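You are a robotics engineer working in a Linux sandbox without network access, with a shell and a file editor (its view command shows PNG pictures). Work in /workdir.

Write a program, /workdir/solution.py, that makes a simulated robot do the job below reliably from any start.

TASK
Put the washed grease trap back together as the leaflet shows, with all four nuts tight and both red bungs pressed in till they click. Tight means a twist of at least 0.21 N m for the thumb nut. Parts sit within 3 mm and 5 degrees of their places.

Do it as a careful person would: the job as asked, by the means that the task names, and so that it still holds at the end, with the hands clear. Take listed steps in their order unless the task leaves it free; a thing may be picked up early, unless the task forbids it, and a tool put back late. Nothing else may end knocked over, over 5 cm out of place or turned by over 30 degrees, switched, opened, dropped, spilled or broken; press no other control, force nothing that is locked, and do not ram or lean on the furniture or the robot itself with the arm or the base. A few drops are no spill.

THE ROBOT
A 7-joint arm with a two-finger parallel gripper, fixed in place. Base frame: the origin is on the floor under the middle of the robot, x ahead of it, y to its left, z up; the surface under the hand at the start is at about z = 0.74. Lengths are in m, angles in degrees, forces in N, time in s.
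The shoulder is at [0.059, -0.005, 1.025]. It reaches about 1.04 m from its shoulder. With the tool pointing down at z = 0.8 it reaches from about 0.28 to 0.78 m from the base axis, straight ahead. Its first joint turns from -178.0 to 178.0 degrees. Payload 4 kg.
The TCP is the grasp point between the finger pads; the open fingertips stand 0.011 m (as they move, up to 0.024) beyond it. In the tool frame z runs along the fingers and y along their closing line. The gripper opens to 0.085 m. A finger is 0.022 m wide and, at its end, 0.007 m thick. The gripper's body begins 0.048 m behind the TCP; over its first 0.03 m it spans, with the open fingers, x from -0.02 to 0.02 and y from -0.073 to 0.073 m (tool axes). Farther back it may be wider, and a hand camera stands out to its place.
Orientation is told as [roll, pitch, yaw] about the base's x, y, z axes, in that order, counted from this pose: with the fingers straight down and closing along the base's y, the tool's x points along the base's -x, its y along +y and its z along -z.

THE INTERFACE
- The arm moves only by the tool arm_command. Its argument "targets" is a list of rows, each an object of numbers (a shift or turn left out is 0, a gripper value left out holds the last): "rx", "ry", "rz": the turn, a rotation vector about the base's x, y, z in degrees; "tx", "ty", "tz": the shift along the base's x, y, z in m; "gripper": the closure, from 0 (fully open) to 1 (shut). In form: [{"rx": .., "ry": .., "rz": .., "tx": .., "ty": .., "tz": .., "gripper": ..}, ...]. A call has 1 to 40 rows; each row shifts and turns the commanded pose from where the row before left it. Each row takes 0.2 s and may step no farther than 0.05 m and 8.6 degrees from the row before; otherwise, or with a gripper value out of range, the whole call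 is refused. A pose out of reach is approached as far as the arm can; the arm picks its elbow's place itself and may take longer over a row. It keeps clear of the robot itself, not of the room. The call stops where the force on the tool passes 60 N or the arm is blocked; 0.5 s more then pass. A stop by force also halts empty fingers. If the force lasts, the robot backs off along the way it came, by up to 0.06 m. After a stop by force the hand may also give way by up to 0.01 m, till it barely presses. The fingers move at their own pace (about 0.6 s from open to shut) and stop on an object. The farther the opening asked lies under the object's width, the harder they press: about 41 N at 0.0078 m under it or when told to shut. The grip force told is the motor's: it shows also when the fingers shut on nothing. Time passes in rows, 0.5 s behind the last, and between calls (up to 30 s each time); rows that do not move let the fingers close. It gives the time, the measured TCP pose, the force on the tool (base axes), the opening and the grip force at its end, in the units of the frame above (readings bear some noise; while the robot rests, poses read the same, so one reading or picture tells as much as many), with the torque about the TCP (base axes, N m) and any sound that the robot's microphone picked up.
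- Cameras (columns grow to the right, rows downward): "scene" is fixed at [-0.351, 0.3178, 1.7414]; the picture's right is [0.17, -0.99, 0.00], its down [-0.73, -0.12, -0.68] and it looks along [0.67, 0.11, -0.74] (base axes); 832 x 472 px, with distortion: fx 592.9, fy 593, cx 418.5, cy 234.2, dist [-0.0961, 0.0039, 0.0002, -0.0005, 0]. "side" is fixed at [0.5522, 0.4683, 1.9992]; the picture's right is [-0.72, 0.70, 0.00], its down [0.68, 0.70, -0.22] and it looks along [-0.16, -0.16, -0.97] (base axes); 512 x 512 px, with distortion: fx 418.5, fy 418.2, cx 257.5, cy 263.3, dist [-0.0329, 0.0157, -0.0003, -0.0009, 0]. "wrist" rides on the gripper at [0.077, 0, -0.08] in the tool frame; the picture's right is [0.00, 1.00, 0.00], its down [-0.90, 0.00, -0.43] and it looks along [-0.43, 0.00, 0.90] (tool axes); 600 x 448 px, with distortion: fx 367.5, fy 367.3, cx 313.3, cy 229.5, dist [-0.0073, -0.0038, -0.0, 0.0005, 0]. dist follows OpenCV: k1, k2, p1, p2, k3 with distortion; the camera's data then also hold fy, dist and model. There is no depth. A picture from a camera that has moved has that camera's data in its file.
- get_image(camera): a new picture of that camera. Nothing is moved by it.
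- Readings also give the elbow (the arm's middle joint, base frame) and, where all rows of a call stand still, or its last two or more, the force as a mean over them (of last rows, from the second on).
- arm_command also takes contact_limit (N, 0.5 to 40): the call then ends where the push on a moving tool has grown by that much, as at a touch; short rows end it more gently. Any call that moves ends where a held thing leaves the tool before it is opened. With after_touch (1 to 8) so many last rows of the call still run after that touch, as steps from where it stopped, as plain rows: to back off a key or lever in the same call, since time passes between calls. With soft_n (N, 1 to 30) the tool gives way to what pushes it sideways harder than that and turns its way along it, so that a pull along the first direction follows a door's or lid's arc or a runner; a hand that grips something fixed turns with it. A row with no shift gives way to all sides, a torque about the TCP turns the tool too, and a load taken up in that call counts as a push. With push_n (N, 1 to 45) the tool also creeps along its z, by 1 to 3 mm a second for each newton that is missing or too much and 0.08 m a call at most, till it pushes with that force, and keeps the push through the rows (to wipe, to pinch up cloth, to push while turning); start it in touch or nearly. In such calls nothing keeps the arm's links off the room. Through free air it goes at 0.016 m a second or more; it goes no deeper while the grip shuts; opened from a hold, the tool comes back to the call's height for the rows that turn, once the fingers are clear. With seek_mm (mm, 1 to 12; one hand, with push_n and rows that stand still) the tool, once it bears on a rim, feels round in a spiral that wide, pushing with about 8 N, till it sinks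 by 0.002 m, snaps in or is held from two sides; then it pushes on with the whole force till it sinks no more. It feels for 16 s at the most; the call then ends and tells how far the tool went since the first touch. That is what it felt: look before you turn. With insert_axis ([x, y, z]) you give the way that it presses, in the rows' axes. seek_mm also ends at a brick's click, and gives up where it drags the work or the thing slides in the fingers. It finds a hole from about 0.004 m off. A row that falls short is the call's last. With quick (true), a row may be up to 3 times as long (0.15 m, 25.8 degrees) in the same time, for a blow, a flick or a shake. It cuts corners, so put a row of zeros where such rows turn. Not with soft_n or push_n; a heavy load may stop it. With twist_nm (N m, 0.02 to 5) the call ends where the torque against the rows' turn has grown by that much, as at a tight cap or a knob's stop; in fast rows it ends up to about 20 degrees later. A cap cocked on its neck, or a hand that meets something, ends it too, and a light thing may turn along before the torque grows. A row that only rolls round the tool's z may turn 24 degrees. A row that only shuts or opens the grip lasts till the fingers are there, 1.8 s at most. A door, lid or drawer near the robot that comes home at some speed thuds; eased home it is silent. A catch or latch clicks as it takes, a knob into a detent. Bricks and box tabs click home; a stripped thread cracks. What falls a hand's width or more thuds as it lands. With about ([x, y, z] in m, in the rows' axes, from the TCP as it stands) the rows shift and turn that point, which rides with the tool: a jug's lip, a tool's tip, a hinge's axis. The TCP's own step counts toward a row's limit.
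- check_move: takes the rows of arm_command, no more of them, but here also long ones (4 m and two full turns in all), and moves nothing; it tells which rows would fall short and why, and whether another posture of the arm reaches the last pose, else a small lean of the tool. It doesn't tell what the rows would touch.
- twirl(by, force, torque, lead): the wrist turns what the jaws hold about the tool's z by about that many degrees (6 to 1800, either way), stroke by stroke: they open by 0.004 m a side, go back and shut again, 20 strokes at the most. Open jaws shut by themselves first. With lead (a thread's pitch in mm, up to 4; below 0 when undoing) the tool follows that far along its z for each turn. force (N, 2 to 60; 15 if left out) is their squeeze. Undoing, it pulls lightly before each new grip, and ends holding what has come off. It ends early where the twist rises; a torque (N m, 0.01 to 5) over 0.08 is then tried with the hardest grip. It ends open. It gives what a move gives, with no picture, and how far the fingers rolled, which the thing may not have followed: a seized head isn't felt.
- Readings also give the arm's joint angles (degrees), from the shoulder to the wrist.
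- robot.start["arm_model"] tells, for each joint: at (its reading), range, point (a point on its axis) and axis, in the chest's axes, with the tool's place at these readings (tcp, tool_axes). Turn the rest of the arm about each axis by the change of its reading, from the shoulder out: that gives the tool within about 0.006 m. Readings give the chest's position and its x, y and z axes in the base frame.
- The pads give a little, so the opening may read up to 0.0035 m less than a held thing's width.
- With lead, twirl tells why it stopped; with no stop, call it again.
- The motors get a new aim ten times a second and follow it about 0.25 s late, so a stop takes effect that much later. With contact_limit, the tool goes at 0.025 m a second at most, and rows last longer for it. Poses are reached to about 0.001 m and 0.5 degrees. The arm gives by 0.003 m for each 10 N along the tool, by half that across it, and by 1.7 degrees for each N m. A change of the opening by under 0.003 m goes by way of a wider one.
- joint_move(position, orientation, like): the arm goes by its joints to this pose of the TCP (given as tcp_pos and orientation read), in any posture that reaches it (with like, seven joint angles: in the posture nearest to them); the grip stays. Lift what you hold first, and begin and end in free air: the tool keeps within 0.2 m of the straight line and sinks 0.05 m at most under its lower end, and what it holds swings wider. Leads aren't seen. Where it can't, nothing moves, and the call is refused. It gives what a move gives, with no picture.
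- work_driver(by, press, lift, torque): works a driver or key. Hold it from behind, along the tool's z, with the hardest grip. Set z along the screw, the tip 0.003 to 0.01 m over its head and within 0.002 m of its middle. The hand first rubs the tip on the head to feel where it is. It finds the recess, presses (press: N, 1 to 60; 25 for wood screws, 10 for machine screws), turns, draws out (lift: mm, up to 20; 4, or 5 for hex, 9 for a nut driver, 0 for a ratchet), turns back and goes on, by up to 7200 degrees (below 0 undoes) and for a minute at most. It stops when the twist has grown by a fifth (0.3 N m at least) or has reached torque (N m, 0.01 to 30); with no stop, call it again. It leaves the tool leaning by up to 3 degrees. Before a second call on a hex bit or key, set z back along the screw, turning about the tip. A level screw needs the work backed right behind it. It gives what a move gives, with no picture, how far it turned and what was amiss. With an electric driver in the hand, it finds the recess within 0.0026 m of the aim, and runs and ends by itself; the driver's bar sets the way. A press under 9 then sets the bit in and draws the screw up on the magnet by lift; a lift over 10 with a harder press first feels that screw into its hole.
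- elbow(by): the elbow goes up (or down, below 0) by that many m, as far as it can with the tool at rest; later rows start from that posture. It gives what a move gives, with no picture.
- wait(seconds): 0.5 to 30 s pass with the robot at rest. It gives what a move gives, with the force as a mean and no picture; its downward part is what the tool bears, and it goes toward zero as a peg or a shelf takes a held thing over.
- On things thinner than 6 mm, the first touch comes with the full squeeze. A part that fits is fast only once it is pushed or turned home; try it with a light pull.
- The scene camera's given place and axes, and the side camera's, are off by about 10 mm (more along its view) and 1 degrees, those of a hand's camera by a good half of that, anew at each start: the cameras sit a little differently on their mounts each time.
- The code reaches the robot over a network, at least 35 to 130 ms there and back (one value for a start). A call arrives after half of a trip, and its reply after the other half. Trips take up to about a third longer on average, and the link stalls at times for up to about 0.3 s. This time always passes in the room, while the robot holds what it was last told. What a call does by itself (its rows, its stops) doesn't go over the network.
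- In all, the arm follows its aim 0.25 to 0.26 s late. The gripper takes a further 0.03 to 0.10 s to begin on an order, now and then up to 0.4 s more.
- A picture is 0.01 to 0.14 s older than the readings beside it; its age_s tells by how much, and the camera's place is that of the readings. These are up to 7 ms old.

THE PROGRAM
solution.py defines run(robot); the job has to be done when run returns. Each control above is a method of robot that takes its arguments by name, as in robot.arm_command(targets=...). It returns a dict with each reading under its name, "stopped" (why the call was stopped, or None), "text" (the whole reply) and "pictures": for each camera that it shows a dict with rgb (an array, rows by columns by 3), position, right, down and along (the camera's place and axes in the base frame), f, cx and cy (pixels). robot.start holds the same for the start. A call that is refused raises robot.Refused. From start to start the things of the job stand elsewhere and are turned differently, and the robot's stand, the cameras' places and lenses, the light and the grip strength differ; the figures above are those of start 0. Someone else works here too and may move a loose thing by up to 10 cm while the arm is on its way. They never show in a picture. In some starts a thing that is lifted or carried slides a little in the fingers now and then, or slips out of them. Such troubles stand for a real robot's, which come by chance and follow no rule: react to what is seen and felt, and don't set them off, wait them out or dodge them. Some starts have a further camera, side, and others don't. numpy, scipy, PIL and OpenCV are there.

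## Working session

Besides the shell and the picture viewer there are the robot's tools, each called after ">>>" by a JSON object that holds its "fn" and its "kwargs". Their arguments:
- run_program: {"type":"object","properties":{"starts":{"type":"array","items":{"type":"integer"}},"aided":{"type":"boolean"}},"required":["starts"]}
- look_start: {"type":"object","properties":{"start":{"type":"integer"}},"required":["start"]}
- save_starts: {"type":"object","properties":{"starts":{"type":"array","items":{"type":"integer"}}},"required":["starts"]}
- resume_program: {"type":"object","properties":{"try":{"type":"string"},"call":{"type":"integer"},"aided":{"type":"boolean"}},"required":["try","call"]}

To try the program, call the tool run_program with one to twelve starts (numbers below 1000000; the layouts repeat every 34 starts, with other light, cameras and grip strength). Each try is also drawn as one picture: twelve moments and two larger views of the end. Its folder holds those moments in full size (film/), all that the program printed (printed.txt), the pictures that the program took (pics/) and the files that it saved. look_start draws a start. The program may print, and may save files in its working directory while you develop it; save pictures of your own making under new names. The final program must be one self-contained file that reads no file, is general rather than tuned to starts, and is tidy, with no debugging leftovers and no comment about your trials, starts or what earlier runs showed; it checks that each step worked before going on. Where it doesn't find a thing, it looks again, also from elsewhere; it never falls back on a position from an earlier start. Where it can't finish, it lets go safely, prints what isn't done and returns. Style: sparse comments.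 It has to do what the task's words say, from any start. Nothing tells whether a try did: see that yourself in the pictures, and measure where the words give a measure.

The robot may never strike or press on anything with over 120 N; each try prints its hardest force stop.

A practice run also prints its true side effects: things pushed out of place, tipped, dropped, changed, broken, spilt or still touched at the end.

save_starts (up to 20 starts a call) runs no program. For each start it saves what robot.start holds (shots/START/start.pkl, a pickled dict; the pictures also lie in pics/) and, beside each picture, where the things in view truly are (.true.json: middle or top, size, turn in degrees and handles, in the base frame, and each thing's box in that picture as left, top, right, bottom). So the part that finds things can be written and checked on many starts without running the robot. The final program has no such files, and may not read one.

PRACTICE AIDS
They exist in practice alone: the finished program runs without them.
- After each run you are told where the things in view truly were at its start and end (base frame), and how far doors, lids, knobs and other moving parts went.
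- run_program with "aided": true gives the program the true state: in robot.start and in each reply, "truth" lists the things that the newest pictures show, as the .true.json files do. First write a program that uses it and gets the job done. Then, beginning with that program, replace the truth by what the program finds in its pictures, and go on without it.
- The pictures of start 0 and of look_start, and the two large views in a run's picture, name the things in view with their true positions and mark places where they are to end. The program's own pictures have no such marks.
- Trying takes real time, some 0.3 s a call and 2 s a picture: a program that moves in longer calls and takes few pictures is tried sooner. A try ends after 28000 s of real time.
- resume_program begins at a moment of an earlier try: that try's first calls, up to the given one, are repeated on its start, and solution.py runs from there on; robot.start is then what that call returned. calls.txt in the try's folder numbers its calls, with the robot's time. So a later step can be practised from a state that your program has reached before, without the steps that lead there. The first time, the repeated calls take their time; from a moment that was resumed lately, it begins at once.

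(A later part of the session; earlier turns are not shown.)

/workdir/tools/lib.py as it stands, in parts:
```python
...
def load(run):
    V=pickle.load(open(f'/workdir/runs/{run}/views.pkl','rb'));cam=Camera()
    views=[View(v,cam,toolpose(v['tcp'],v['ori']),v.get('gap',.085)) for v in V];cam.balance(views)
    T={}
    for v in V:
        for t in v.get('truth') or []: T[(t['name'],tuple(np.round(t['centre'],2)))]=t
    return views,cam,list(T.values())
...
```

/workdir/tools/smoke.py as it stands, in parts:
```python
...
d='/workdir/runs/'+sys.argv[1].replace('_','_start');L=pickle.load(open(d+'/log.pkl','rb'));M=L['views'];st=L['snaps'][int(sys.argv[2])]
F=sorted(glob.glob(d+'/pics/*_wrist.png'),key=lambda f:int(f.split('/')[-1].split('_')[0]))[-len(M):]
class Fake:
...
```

View /workdir/runs/036_start103/film.png

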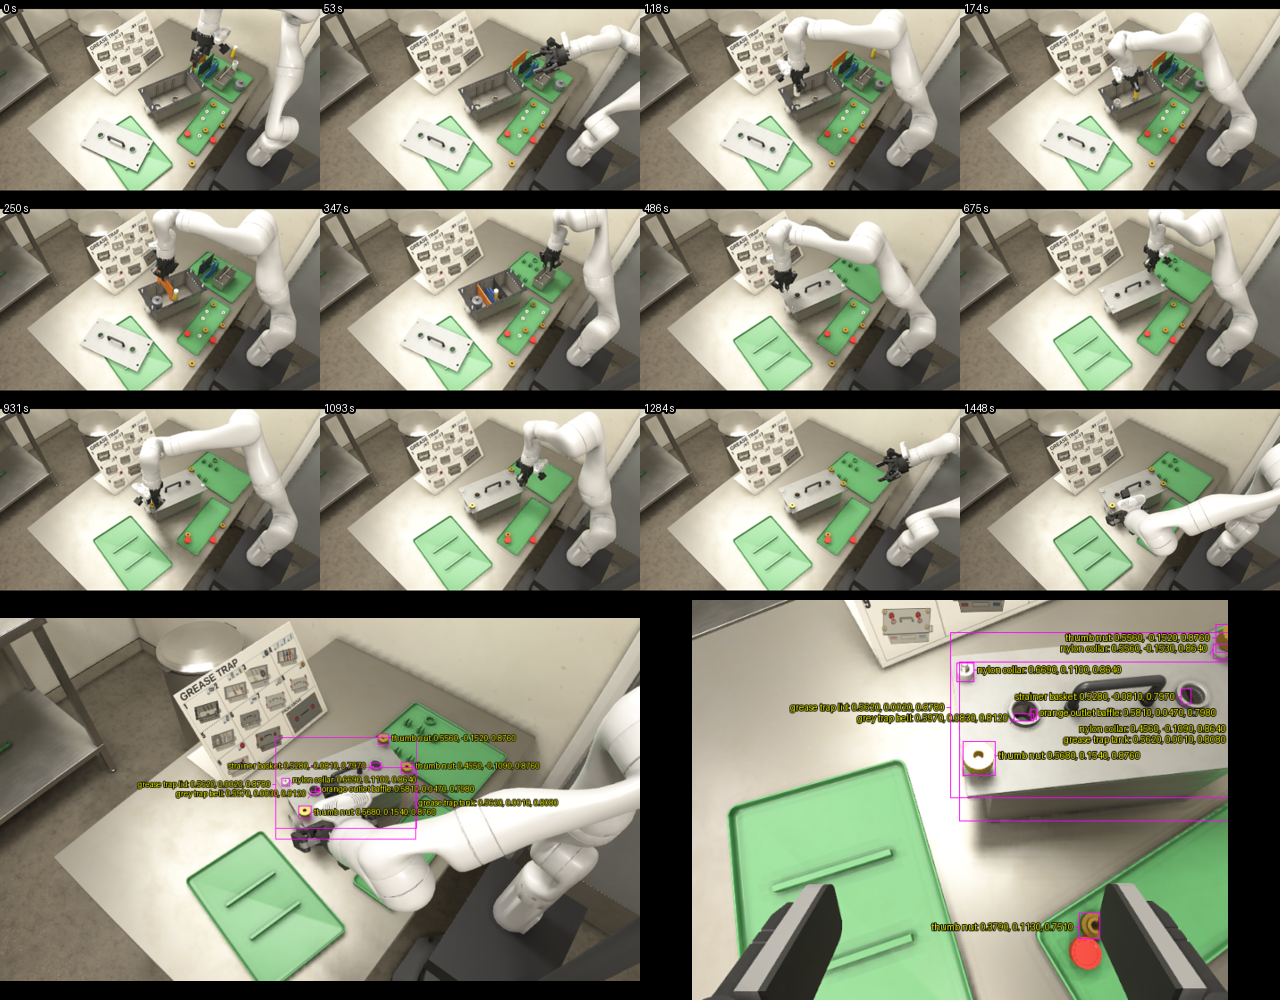

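```bash
cd /workdir && cat src/c_vision.py; cat runs/036_start103/pics/735_wrist.json
```

```text
# ---------------------------------------------------------------- the hand's outline (tool axes)

def tip_length(gap):
    return np.interp(gap, [0.0, 0.017, 0.030, 0.042, 0.064, 0.085], [0.024, 0.024, 0.0235, 0.0223, 0.018, 0.011])


def finger_outline(gap):
    """Cross-sections of one finger from tip to knuckle: half width, inner y, outer y and z."""
    half, tip = gap / 2, tip_length(gap)
    return [(0.011, half, half + 0.0075, tip), (0.011, half, half + 0.009, tip - 0.012),
            (0.014, half, half + 0.015, tip - 0.02), (0.014, half, half + 0.02, tip - 0.037),
            (0.02, half, half + 0.032, tip - 0.047), (0.02, 0.01, 0.07, -0.062)]


# ---------------------------------------------------------------- pictures

CUBE = grid(*[(-1, 1)] * 3)


def ramp(value, none, full):
    return np.clip((value - none) / (full - none), 0, 1)


def colour_match(name, rgb):
    hue, vivid, bright = cv2.cvtColor(rgb[None].astype(np.float32), cv2.COLOR_RGB2HSV)[0].T

    def tint(middle, width, least):
        return ramp(np.abs(wrap(hue - middle)), width + 8, width) * ramp(vivid, least / 2, least)

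    plain, glare = ramp(vivid, 0.32, 0.2), 0.8 * ramp(bright, 235, 250) * (hue > 40) * (hue < 300)
    return {"red": tint(0, 12, 0.24), "orange": tint(26, 9, 0.5),
            "brass": np.max([tint(48, 16, 0.2), tint(65, 35, 0.5), glare], axis=0),
            "yellow": tint(52, 14, 0.5), "blue": tint(210, 22, 0.4), "black": ramp(bright, 90, 60),
            "dark": ramp(bright, 170, 130) * plain, "pale": ramp(bright, 70, 110) * plain, "grey": plain,
            "green": tint(125, 35, 0.2), "slate": ramp(bright, 235, 205) * plain}[name]


class Camera:
    """How the hand camera differs from its data sheet."""

    def __init__(self):
        self.offset = np.eye(4)
        self.white = np.ones(3)

    def balance(self, views):
        rgb = np.vstack([view.rgb[::8, ::8].reshape(-1, 3) for view in views])
        rgb = rgb[(rgb.min(1) > 0.65 * rgb.max(1)) & (rgb.min(1) > 80) & (rgb.max(1) < 225)]
        self.white = np.median(rgb / rgb.mean(1, keepdims=True), axis=0)


class View:
    def __init__(self, picture, camera, tool, gap):
        self.lens = np.array([[picture["f"], 0, picture["cx"]],
                              [0, picture.get("fy", picture["f"]), picture["cy"]], [0, 0, 1]])
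        rgb = np.asarray(picture["rgb"], np.float32)
        self.size = rgb.shape[1::-1]
        maps = cv2.initUndistortRectifyMap(self.lens, np.asarray(picture.get("dist", np.zeros(5)), float), None,
                                           self.lens, self.size, cv2.CV_32FC1)
        rgb = cv2.remap(rgb, *maps, cv2.INTER_CUBIC, borderMode=cv2.BORDER_REPLICATE)
        self.rgb = cv2.GaussianBlur(rgb, (0, 0), 0.6).clip(0, 255)
        self.given = shift(picture["position"])
        axes = np.c_[picture["right"], picture["down"], picture["along"]]
        self.given[:3, :3] = Rotation.from_matrix(axes).as_matrix()
        self.camera, self.tool, self.gap = camera, tool, gap
        self.mask_fingers()

    @property
    def pose(self):
        return self.given @ self.camera.offset

    def pixels(self, points):
        rays = apply(inverse(self.pose), points) @ self.lens.T
        return rays[..., :2] / np.maximum(rays[..., 2:], 1e-3)

    def mask_fingers(self, margin=4):
        free = np.pad(np.ones((self.size[1] - 2, self.size[0] - 2), np.uint8), 1)
        sections = [grid((-x, x), (inner, outer), [z]) for x, inner, outer, z in finger_outline(self.gap)]
        for side, pair in itertools.product((-1, 1), zip(sections, sections[1:])):
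            corners = self.pixels(apply(self.tool, np.vstack(pair) * (1, side, 1)))
            cv2.fillConvexPoly(free, cv2.convexHull(corners.round().astype(np.int32)), 0)
        self.free = cv2.erode(free, np.ones((2 * margin + 1,) * 2))

    def shows(self, points, things):
        seen = sample(self.free, self.pixels(points)[None], cv2.INTER_NEAREST)[0] > 0
        for thing in things:
            if seen.any() and len(thing.shape.solids):
                seen[seen] = ~thing.hides(points[seen], self.pose[:3, 3])
        return seen

    def unhidden(self, things, height):
        """The part of the picture in which the things do not hide the level at a height."""
        free, back = self.free.copy(), inverse(self.pose)
        for thing in things:
            for solid in thing.shape.solids[thing.spans()[1] > height + MM]:
                corners = np.maximum(apply(thing.pose, solid[:3] + CUBE * solid[3:6]), (-9, -9, height))
                if apply(back, corners)[:, 2].min() > 0.02:
                    cv2.fillConvexPoly(free, cv2.convexHull(self.pixels(corners).round().astype(np.int32)), 0)
        return free

    def outline(self, thing):
        """Edge points and tangents of a thing as seen from here, and which of them face the camera."""
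        edges, axes = thing.shape.edges, thing.pose[:3, :3]
        sight = unit(apply(inverse(thing.pose), self.pose[:3, 3]) - edges[:, :3])
        points = edges[:, :3] + edges[:, 12:] * unit(np.cross(edges[:, 3:6], sight))
        facing = np.maximum((edges[:, 6:9] * sight).sum(1), (edges[:, 9:12] * sight).sum(1)) >= 0
        return apply(thing.pose, points), edges[:, 3:6] @ axes.T, facing

    def visible_edges(self, thing, others):
        points, _, facing = self.outline(thing)
        return facing & self.shows(points, [thing, *others])

    def skin_colours(self, thing, others):
        skin = thing.shape.skin
        points = apply(thing.pose, skin[:, :3])
        facing = (skin[:, 3:] @ thing.pose[:3, :3].T * unit(self.pose[:3, 3] - points)).sum(1) > 0.2
        rgb = sample(self.rgb, self.pixels(points)[None])[0] / self.camera.white
        return rgb[facing & self.shows(points, [thing, *others])]

    def edges(self):
        """For each of twelve directions, the pixels that lie on an edge running about that way."""
        dx, dy, xx, yy, xy = gradients(np.log(self.rgb + 60))
        edges = cv2.Canny(np.int16(dx * 100), np.int16(dy * 100), 40, 90, L2gradient=True) * self.free > 0
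        normal = np.degrees(np.arctan2(2 * xy, xx - yy)) / 2
        return np.array([edges & (np.abs(wrap(normal + 90 - angle, 180)) < 20) for angle in range(0, 180, 15)])

    def edge_distances(self):
        return np.array([cv2.distanceTransform(np.uint8(~layer), cv2.DIST_L2, 3) for layer in self.edges])

    def misses(self, thing, others, shifts):
        """For each shift of a thing, how far its visible outline is from like edges, in metres."""
        chosen = self.visible_edges(thing, others)
        points, tangents, _ = (column[chosen] for column in self.outline(thing))
        pixels, moves = self.pixels(points), self.pixels(thing.middle + shifts) - self.pixels(thing.middle)
        layers = np.round(heading((self.pixels(points + tangents * 1e-4) - pixels).T) / 15).astype(int) % 12
        columns, rows = np.clip(pixels[:, None] + moves + 0.5, 0, np.subtract(self.size, 1)).astype(int).T
        return self.edge_distances[layers, rows, columns] * norm(self.pose[:3, 3] - thing.middle) / self.lens[0, 0]

    def flatten(self, image, plane, size):
        """The image as it would lie on a plane whose pose is scaled to one unit per pixel."""
        homography = self.lens @ (inverse(self.pose) @ plane)[:3, [0, 1, 3]]
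        return cv2.warpPerspective(image, homography, size, flags=cv2.INTER_LINEAR | cv2.WARP_INVERSE_MAP)


def widened(image, width):
    return cv2.dilate(image, np.ones((width, width)))


def gradients(image):
    """The slopes of a colour image, and their products summed over the colours."""
    dx, dy = cv2.Scharr(image, -1, 1, 0), cv2.Scharr(image, -1, 0, 1)
    return dx, dy, *(cv2.transform(a * b, np.ones((1, 3))) for a, b in ((dx, dx), (dy, dy), (dx, dy)))


def sample(image, pixels, method=cv2.INTER_LINEAR):
    return cv2.remap(image, np.clip(pixels, -9, 9999).astype(np.float32), None, method)


# ---------------------------------------------------------------- fitting shapes to edges

class Match:
    """The edges that pictures show across a thing's outline, and how the outline moves with pose and camera."""

    def __init__(self, sights, reach):
        parts = [self.across(*sight, reach) for sight in sights]
        self.offsets, self.strengths, self.by_pose, self.by_camera, self.slack = map(np.concatenate, zip(*parts))

    @staticmethod
    def across(thing, view, chosen, reach):
        points, tangents, _ = view.outline(thing)
        points, tangents, camera = points[chosen], tangents[chosen], view.pose
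        pixels = view.pixels(points)
        along = unit(view.pixels(points + tangents * 1e-4) - pixels)
        normal = along[:, ::-1] * (-1, 1)
        steps = np.arange(-reach - 1, reach + 1.1, 0.5)
        path = pixels[:, None] + normal[:, None] * steps[:, None]
        left, middle, right = (sample(view.rgb, path + along[:, None] * d, cv2.INTER_CUBIC) for d in (-1.2, 0, 1.2))
        mean = (left + middle + right) / 3
        slope = norm(mean[:, 2:] - mean[:, :-2])
        before, here, after = slope[:, :-2], slope[:, 1:-1], slope[:, 2:]
        peak = (here > before) & (here >= after) & (here > norm(right - left)[:, 2:-2] * 0.8)
        peak &= sample(view.free, path[:, 2:-2], cv2.INTER_NEAREST) > 0
        offsets = steps[2:-2] + peak * 0.25 * (before - after) / np.minimum(before - 2 * here + after, -1e-6)
        strengths = peak * here ** 2 / (here ** 2 + (3 + 0.025 * mean[:, 2:-2].mean(2)) ** 2)

        local = apply(inverse(camera), points)
        scale = view.lens[0, 0] / local[:, 2:]
        pull = scale * np.c_[normal, -(normal * local[:, :2]).sum(1) / local[:, 2]]
        world = pull @ camera[:3, :3].T
        by_pose = np.c_[world, np.radians(np.cross(points, world))]
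        by_camera = -np.c_[pull, np.radians(np.cross(local, pull))]
        return offsets, strengths, by_pose, by_camera, np.maximum(0.7, scale * 0.4 * MM)

    def likeness(self, moved, blur):
        misses = self.offsets - moved[:, None]
        return self.strengths * np.exp(-0.5 * (misses / np.maximum(blur, self.slack)) ** 2)

    def solve(self, slopes, prior, blurs):
        """The step, in units of the prior's spread, that lays the outline on the edges."""
        step = np.zeros(len(prior))
        for blur in blurs:
            likeness = self.likeness(slopes @ step, blur)
            total = likeness.sum(1) + 1e-9
            weights = 0.3 * total / (total + 0.15) / np.maximum(blur, self.slack[:, 0]) ** 2
            targets = (likeness * self.offsets).sum(1) / total
            step = np.linalg.solve((slopes.T * weights) @ slopes + np.eye(len(step)),
                                   slopes.T @ (weights * targets) - prior)
        return step

    def support(self):
        return self.likeness(np.zeros(len(self.offsets)), 1.0).max(1).sum() / (len(self.offsets) + 5)


def freedom(point, shifts, turns=(0, 0, 0), axes=np.eye(3)):
    """Likely motions of a thing (mm along and degrees about axes through a point), as twists in columns."""
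    moves = [np.r_[axis * size * MM, 0, 0, 0] for axis, size in zip(axes.T, shifts) if size]
    moves += [np.r_[np.cross(point, np.radians(axis * size)), axis * size] for axis, size in zip(axes.T, turns) if size]
    return np.array(moves).T


def twisted(pose, twist):
    place = pose[:3, 3]
    return shift(twist[:3] + np.cross(np.radians(twist[3:]), place)) @ swing(place, twist[3:]) @ pose


def sights_of(thing, views, others):
    sights = [(thing, view, view.visible_edges(thing, others)) for view in views]
    return [sight for sight in sights if sight[2].sum() >= 8]


def fit(thing, views, moves, others=(), reaches=(5, 3)):
    """Returns a copy of the thing moved onto the edges in the views, and the share of its outline that they show."""
    thing = Thing(thing.shape, thing.pose)
    sights = sights_of(thing, views, others)
    if not sights:
        return thing, 0.0
    gone = np.zeros(moves.shape[1])
    for reach in reaches:
        match = Match(sights, reach)
        step = match.solve(match.by_pose @ moves, gone, reach * np.array([0.5, 0.4, 0.3, 0.3, 0.2, 0.2]))
        thing.pose = twisted(thing.pose, moves @ step)
        gone += step
    return thing, Match(sights, 3).support()


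def support(thing, views, others=()):
    sights = sights_of(thing, views, others)
    return Match(sights, 3).support() if sights else 0.0


def traced(thing, view):
    """A shape made of those edges of the thing that the view shows, just where it shows them."""
    shape = Shape("trace")
    for sight in sights_of(thing, [view], ()):
        points, tangents, _ = (column[sight[2]] for column in view.outline(thing))
        match = Match([sight], 3)
        likeness, pull = match.likeness(np.zeros(len(points)), 1.5), match.by_pose[:, :3]
        offsets = np.take_along_axis(match.offsets, likeness.argmax(1)[:, None], 1)
        points = apply(inverse(thing.pose), points + pull * offsets / norm(pull)[:, None] ** 2)
        clear = likeness.max(1) > 0.4
        shape.add_edges(points[clear] / MM, tangents[clear] @ thing.pose[:3, :3], 0 * Z, 0 * Z)
    return shape


def colour_share(thing, views, others=(), unseen=0.0):
    if thing.shape.colour is None:
        return 1.0
    rgb = np.vstack([view.skin_colours(thing, others) for view in views])
    return colour_match(thing.shape.colour, rgb).mean() if len(rgb) else unseen


def calibrate(tank, views):
    """Fits the tank's pose and the camera's seat on the hand to the tank's and the open fingertips' edges."""
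    camera, blend = views[0].camera, copy.copy(views[0])
    blend.rgb, blend.free = np.mean([view.rgb for view in views], axis=0), np.ones_like(blend.free)
    tips = (Thing(FINGERTIPS, blend.tool), blend, np.full(len(FINGERTIPS.edges), True))
    tank = Thing(tank.shape, tank.pose)
    moves = freedom(tank.place, (10, 10, 0.3), (0, 0, 3))
    spread = np.array([5 * MM, 5 * MM, 7 * MM, 0.7, 0.7, 0.7])
    gone = np.zeros(10)
    for reach in (24, 16, 10, 6, 6, 4, 3, 3):
        sights = sights_of(tank, views, ())
        if not sights:
            return tank, 0.0
        match = Match(sights + [tips] * (reach < 10), reach)
        match.by_pose[sum(sight[2].sum() for sight in sights):] = 0
        slopes = np.c_[match.by_pose @ moves, match.by_camera * spread]
        step = match.solve(slopes, gone, reach * np.array([0.5, 0.5, 0.4, 0.4, 0.3, 0.3, 0.25, 0.2]))
        tank.pose = twisted(tank.pose, moves @ step[:4])
        camera.offset = camera.offset @ shift((step[4:] * spread)[:3]) @ turn((step[4:] * spread)[3:])
        gone += step
    return tank, support(tank, views)


# ---------------------------------------------------------------- searching for shapes

class Sweep:
    """Searches a patch of the table for outlines that all views agree on at one height."""

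    def __init__(self, views, patch, half, cell=1.5 * MM, coarse=1, screens=()):
        self.views, self.cell, self.coarse, self.screens, self.fields = views, cell, coarse, screens, {}
        self.corner = patch @ shift((-half[0], -half[1], 0))
        self.size = tuple(int(2 * h / cell / coarse) * coarse for h in half)

    def plane(self, height):
        return self.corner @ shift(Z * height) @ np.diag([self.cell, self.cell, 1, 1])

    def strays(self, shape, height):
        """Spots where the views show edges on a shape's colour that no screen accounts for, each with its weight."""
        plane, total, count = self.plane(height), 0.0, 0.7
        width = int(shape.extent / self.cell / 2) * 2 + 3
        for view in self.views:
            free = view.unhidden(self.screens, plane[2, 3])
            tint = colour_match(shape.colour, view.rgb.reshape(-1, 3) / view.camera.white).reshape(free.shape)
            fresh = cv2.erode(free, np.ones((9, 9))) * widened(np.uint8(tint > 0.6), 3)
            layers = [view.flatten(widened(layer * fresh, 3), plane, self.size) for layer in view.edges[::2]]
            share = np.mean([widened(layer, width) for layer in layers], axis=0)
            total, count = total + share, count + np.maximum(share, view.flatten(free, plane, self.size))
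        weight = cv2.blur(total / count, (width, width))
        return [(apply(plane, (column, row, 0)), weight[row, column]) for row, column in peaks(weight, 2 * width + 1)]

    def field(self, height):
        """Edge directions as doubled angles, so that both polarities add up and clutter cancels."""
        key = round(height / MM)
        if key not in self.fields:
            plane = self.plane(height)
            total, count = np.zeros((*self.size[::-1], 2), np.float32), np.float32(0.7)
            for view in self.views:
                flat = view.flatten(np.log(view.rgb + 60), plane, self.size)
                free = view.flatten(view.unhidden(self.screens, plane[2, 3]), plane, self.size)
                _, _, xx, yy, xy = gradients(flat)
                weight = free / (xx + yy + 1.0)
                total += cv2.merge([(xx - yy) * weight, 2 * xy * weight])
                count = count + free
            field = total / count[..., None]
            if self.coarse > 1:
                field = cv2.GaussianBlur(field, (0, 0), 0.8 * self.coarse)[::self.coarse, ::self.coarse]
            self.fields[key] = cv2.split(field)
        return self.fields[key]

    def response(self, level, points, tangents, radius):
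        spots, cells = points + radius * (1 + 1j), np.arange(2 * radius + 1)
        columns, rows = (ramp(np.abs(cells - values[:, None]), 1, 0) for values in (spots.real, spots.imag))
        kernel = (rows.T * -tangents ** 2) @ columns
        return sum(cv2.filter2D(layer, -1, part.astype(np.float32), borderType=cv2.BORDER_CONSTANT)
                   for layer, part in zip(self.field(level), (kernel.real, kernel.imag)))

    def best(self, shape, lift, count, yaws=None):
        """The likeliest poses of a shape that stands so high over the patch, at any of the yaws."""
        edges, cell, period = shape.edges, self.cell * self.coarse, shape.period
        edges = edges[(np.abs(edges[:, 2] - shape.level) < 3 * MM) & (np.abs(edges[:, 5]) < 0.3)]
        points, tangents = edges[:, :2] @ (1, 1j) / cell, edges[:, 3:5] @ (1, 1j)
        radius = int(np.abs(points).max()) + 2
        if yaws is None:
            yaws = np.arange(0, period, period / 2 / radius) if period else [0]
        top, top_yaw = -1, 0
        for yaw in yaws:
            spin = np.exp(1j * np.radians(yaw))
            score = self.response(shape.level + lift, points * spin, tangents * spin, radius) / len(points)
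            top, top_yaw = np.maximum(top, score), np.where(score > top, yaw, top_yaw)
        return [self.corner @ stand(column * cell, row * cell, lift, top_yaw[row, column])
                for row, column in peaks(top, 7)[:count]]

    def find(self, shape, lifts, others, count=1, yaws=None):
        poses = [pose for lift in lifts for pose in self.best(shape, lift, 5 + 2 * count, yaws)]
        return sift(shape, poses, self.views, others)[:count]


def peaks(score, apart):
    rows, columns = np.nonzero((score >= widened(score, apart)) & (score > 0.05))
    return np.c_[rows, columns][np.argsort(-score[rows, columns])]


def sift(shape, poses, views, others, weight=lambda thing: 1.0):
    """The distinct things that rough poses settle on, each with the trust it earns, the best first."""
    found, kept = [], []
    for thing in (Thing(shape, pose) for pose in poses):
        vacant = all(other.distance(thing.middle) > 0 for other in others if other.shape not in (TANK, *TRAYS))
        if (vacant or shape in TRAYS) and colour_share(thing, views, others) > 0.25:
            for reaches in ((10, 6, 4), (5, 3)) if 5 < slant(thing.pose) < 175 and not shape.period else [(5, 3)]:
                thing, _ = fit(thing, views, leeway(thing), others, reaches)
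            found.append((thing, trust(thing, views, others) * weight(thing)))
    for thing, score in sorted(found, key=second, reverse=True):
        if all(norm(thing.middle - other.middle) > 0.016 for other, _ in kept):
            kept.append((thing, score))
    return kept


def tumbles(shape, views, spot, others):
    """The likeliest poses of a round part that lies anyhow near a spot."""
    step, found = shape.extent / 16 + 0.8 * MM, []
    shifts = grid(*[np.arange(-8, 9) * step] * 2, (0, 4 * MM))
    for angle in range(0, 181, 15):
        for yaw in np.linspace(0, 360, int(24 * np.sin(np.radians(angle))) + 1, endpoint=False):
            thing = Thing(shape, stand(*spot, yaw) @ resting(shape, angle))
            near = ramp(np.hstack([view.misses(thing, others, shifts) for view in views]), 1.5 * step, 0)
            scores = near.sum(1) / (near.shape[1] + 20)
            found.append((scores.max(), shift(shifts[scores.argmax()]) @ thing.pose))
    return [pose for _, pose in sorted(found[1:-1], key=first)[-12:] + [found[0], found[-1]]]


def leeway(thing, size=1.0):
    rock = {LID: (2, 2), ORANGE: (0, 2), BLUE: (0, 2), BLACK: (0, 2)}.get(thing.shape, (0, 0))
    pivot, turns = (thing.middle, (8, 8, 8)) if 5 < slant(thing.pose) < 175 else (thing.place, (*rock, 2))
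    turns = np.multiply(turns, (1, 1, bool(thing.shape.period)))
    return size * np.array([*freedom(pivot, (3, 3, 2)).T, *freedom(pivot, (), turns, thing.pose[:3, :3]).T]).T


def trust(thing, views, others=()):
    return support(thing, views, others) * (0.4 + 0.6 * colour_share(thing, views, others))


{"position": [0.4469, 0.2319, 1.0877], "right": [-0.4993, -0.8664, -0.0033], "down": [-0.8151, 0.471, -0.3374], "along": [0.2938, -0.1658, -0.9413], "f": 367.5, "cx": 313.3, "cy": 229.5, "fy": 367.3, "dist": [-0.0073, -0.0038, -0.0, 0.0005, 0], "model": "radial", "age_s": 0.04}
```

```bash
cd /workdir && cat > tools/spot.py <<'EOF'
# usage: spot.py RUN_start x y z OUT [half px]: crops of every wrist picture showing a point
import sys,glob,json,cv2,numpy as np
d='/workdir/runs/'+sys.argv[1].replace('_','_start');p=np.array(list(map(float,sys.argv[2:5])));H=float(sys.argv[6]) if len(sys.argv)>6 else .06
C=[]
for f in sorted(glob.glob(d+'/pics/*_wrist.png'),key=lambda f:int(f.split('/')[-1].split('_')[0])):
    j=json.load(open(f[:-3]+'json'));j=j.get('camera',j) if isinstance(j.get('camera'),dict) else j
    v=p-np.array(j['position']);z=v@j['along']
    if z<.03: continue
    u=j['f']*(v@j['right'])/z+j['cx'];w=j['f']*(v@j['down'])/z+j['cy']
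    im=cv2.imread(f)
    if not(5<u<im.shape[1]-5 and 5<w<im.shape[0]-5): continue
    r=j['f']*H/z;s=80/r
    c=cv2.warpAffine(im,np.array([[s,0,80-s*u],[0,s,80-s*w]]),(160,160),flags=cv2.INTER_CUBIC)
    cv2.putText(c,f.split('/')[-1].split('_')[0],(2,14),0,.5,(255,0,0),2);C.append(c)
if len(C)>48: C=[C[i] for i in sorted(set(np.linspace(0,len(C)-25,24).astype(int)))]+C[-24:]
while len(C)%8: C.append(np.zeros_like(C[0]))
cv2.imwrite(sys.argv[5],np.vstack([np.hstack(C[i:i+8]) for i in range(0,len(C),8)]))
EOF
python3 tools/spot.py 036_103 .379 .113 .751 /tmp/s.png
```

```text
(no output)
```

View /tmp/s.png

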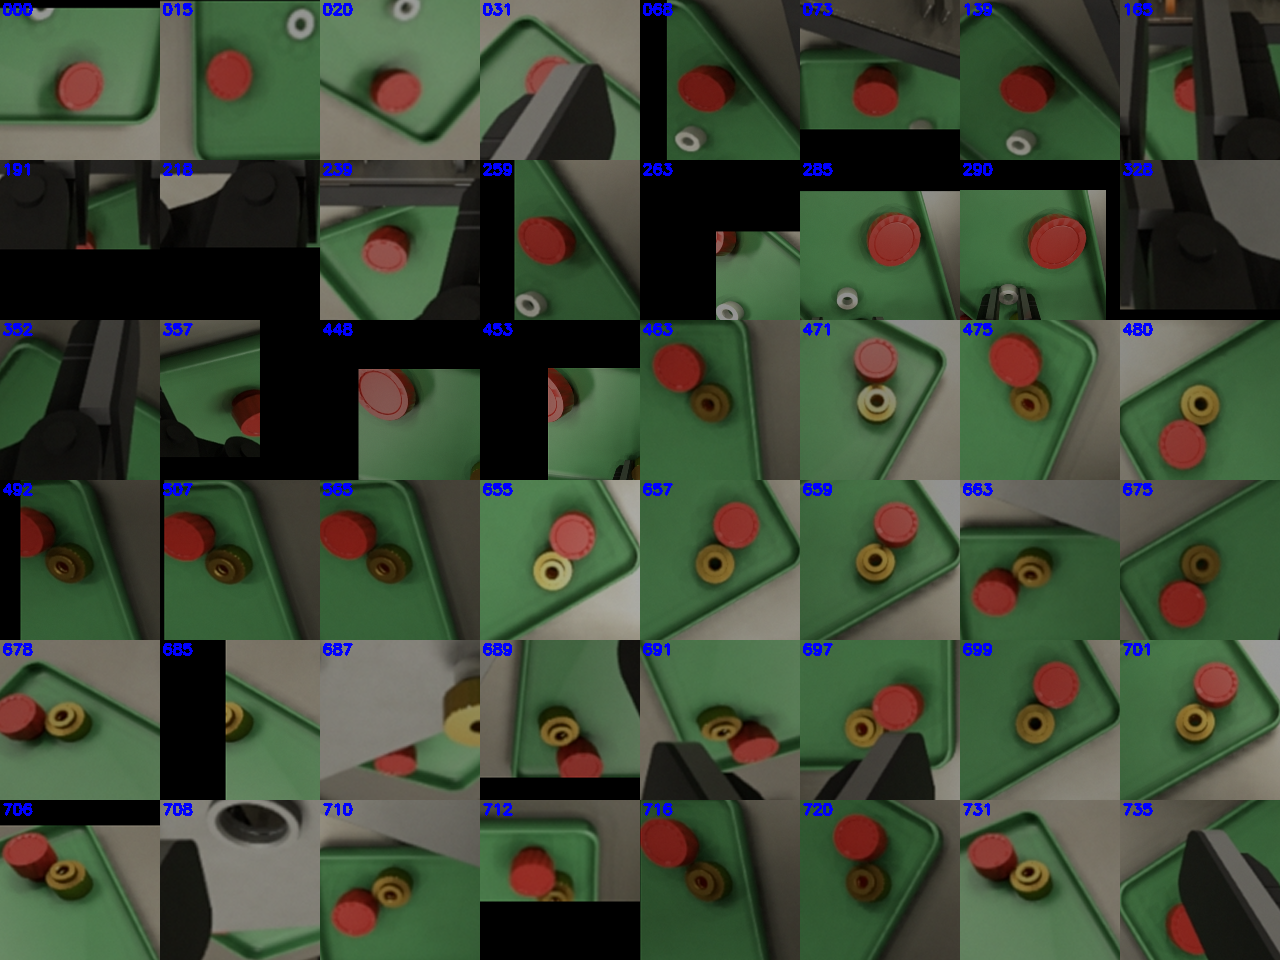

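```bash
cd /workdir && ls runs/036_start103/pics | grep png | awk -F_ '$1>=440 && $1<=500' | tr '\n' ' '; python3 tools/mont.py /tmp/m.png 4 330 $(ls runs/036_start103/pics/*.png | awk -F'[/_]' '$5>=440 && $5<=492'); grep -n -B2 -A22 "^def nut_shape\|^NUT\b" src/b_shapes.py | head -80
```

```text
444_wrist.png 446_wrist.png 448_wrist.png 451_wrist.png 453_wrist.png 460_wrist.png 463_wrist.png 465_wrist.png 467_wrist.png 469_wrist.png 471_wrist.png 473_wrist.png 475_wrist.png 478_wrist.png 480_wrist.png 482_wrist.png 484_wrist.png 486_wrist.png 488_wrist.png 492_wrist.png 199-
200-
201:def nut_shape():
202-    shape = Shape("nut", 15, 0, "brass")
203-    shape.drum(14, 4, 15, painted=False)
204-    shape.drum(8.5, 0, 4, painted=False, ends=[-1])
205-    shape.paint(circle(8) * 14 + Z * 10, circle(8))
206-    for radius, z, face in ((4.3, 15, Z), (4.3, 0, -Z)):
207-        shape.ring(radius, z, face, hole=True)
208-    shape.disc(9.5, 15)
209-    shape.disc(11, 4, -Z)
210-    return shape
211-
212-
213-def bung_shape():
214-    shape = Shape("bung", 21, 0, "red")
215-    shape.drum(16, 8.8, 21)
216-    shape.drum(12.5, 0, 8.8, painted=False, ends=[-1])
217-    shape.disc(9, 21)
218-    shape.disc(7, 0, -Z)
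219-    return shape
220-
221-
222-def tray_shape(hy):
223-    shape = Shape("tray", 13.5, colour="green")
```

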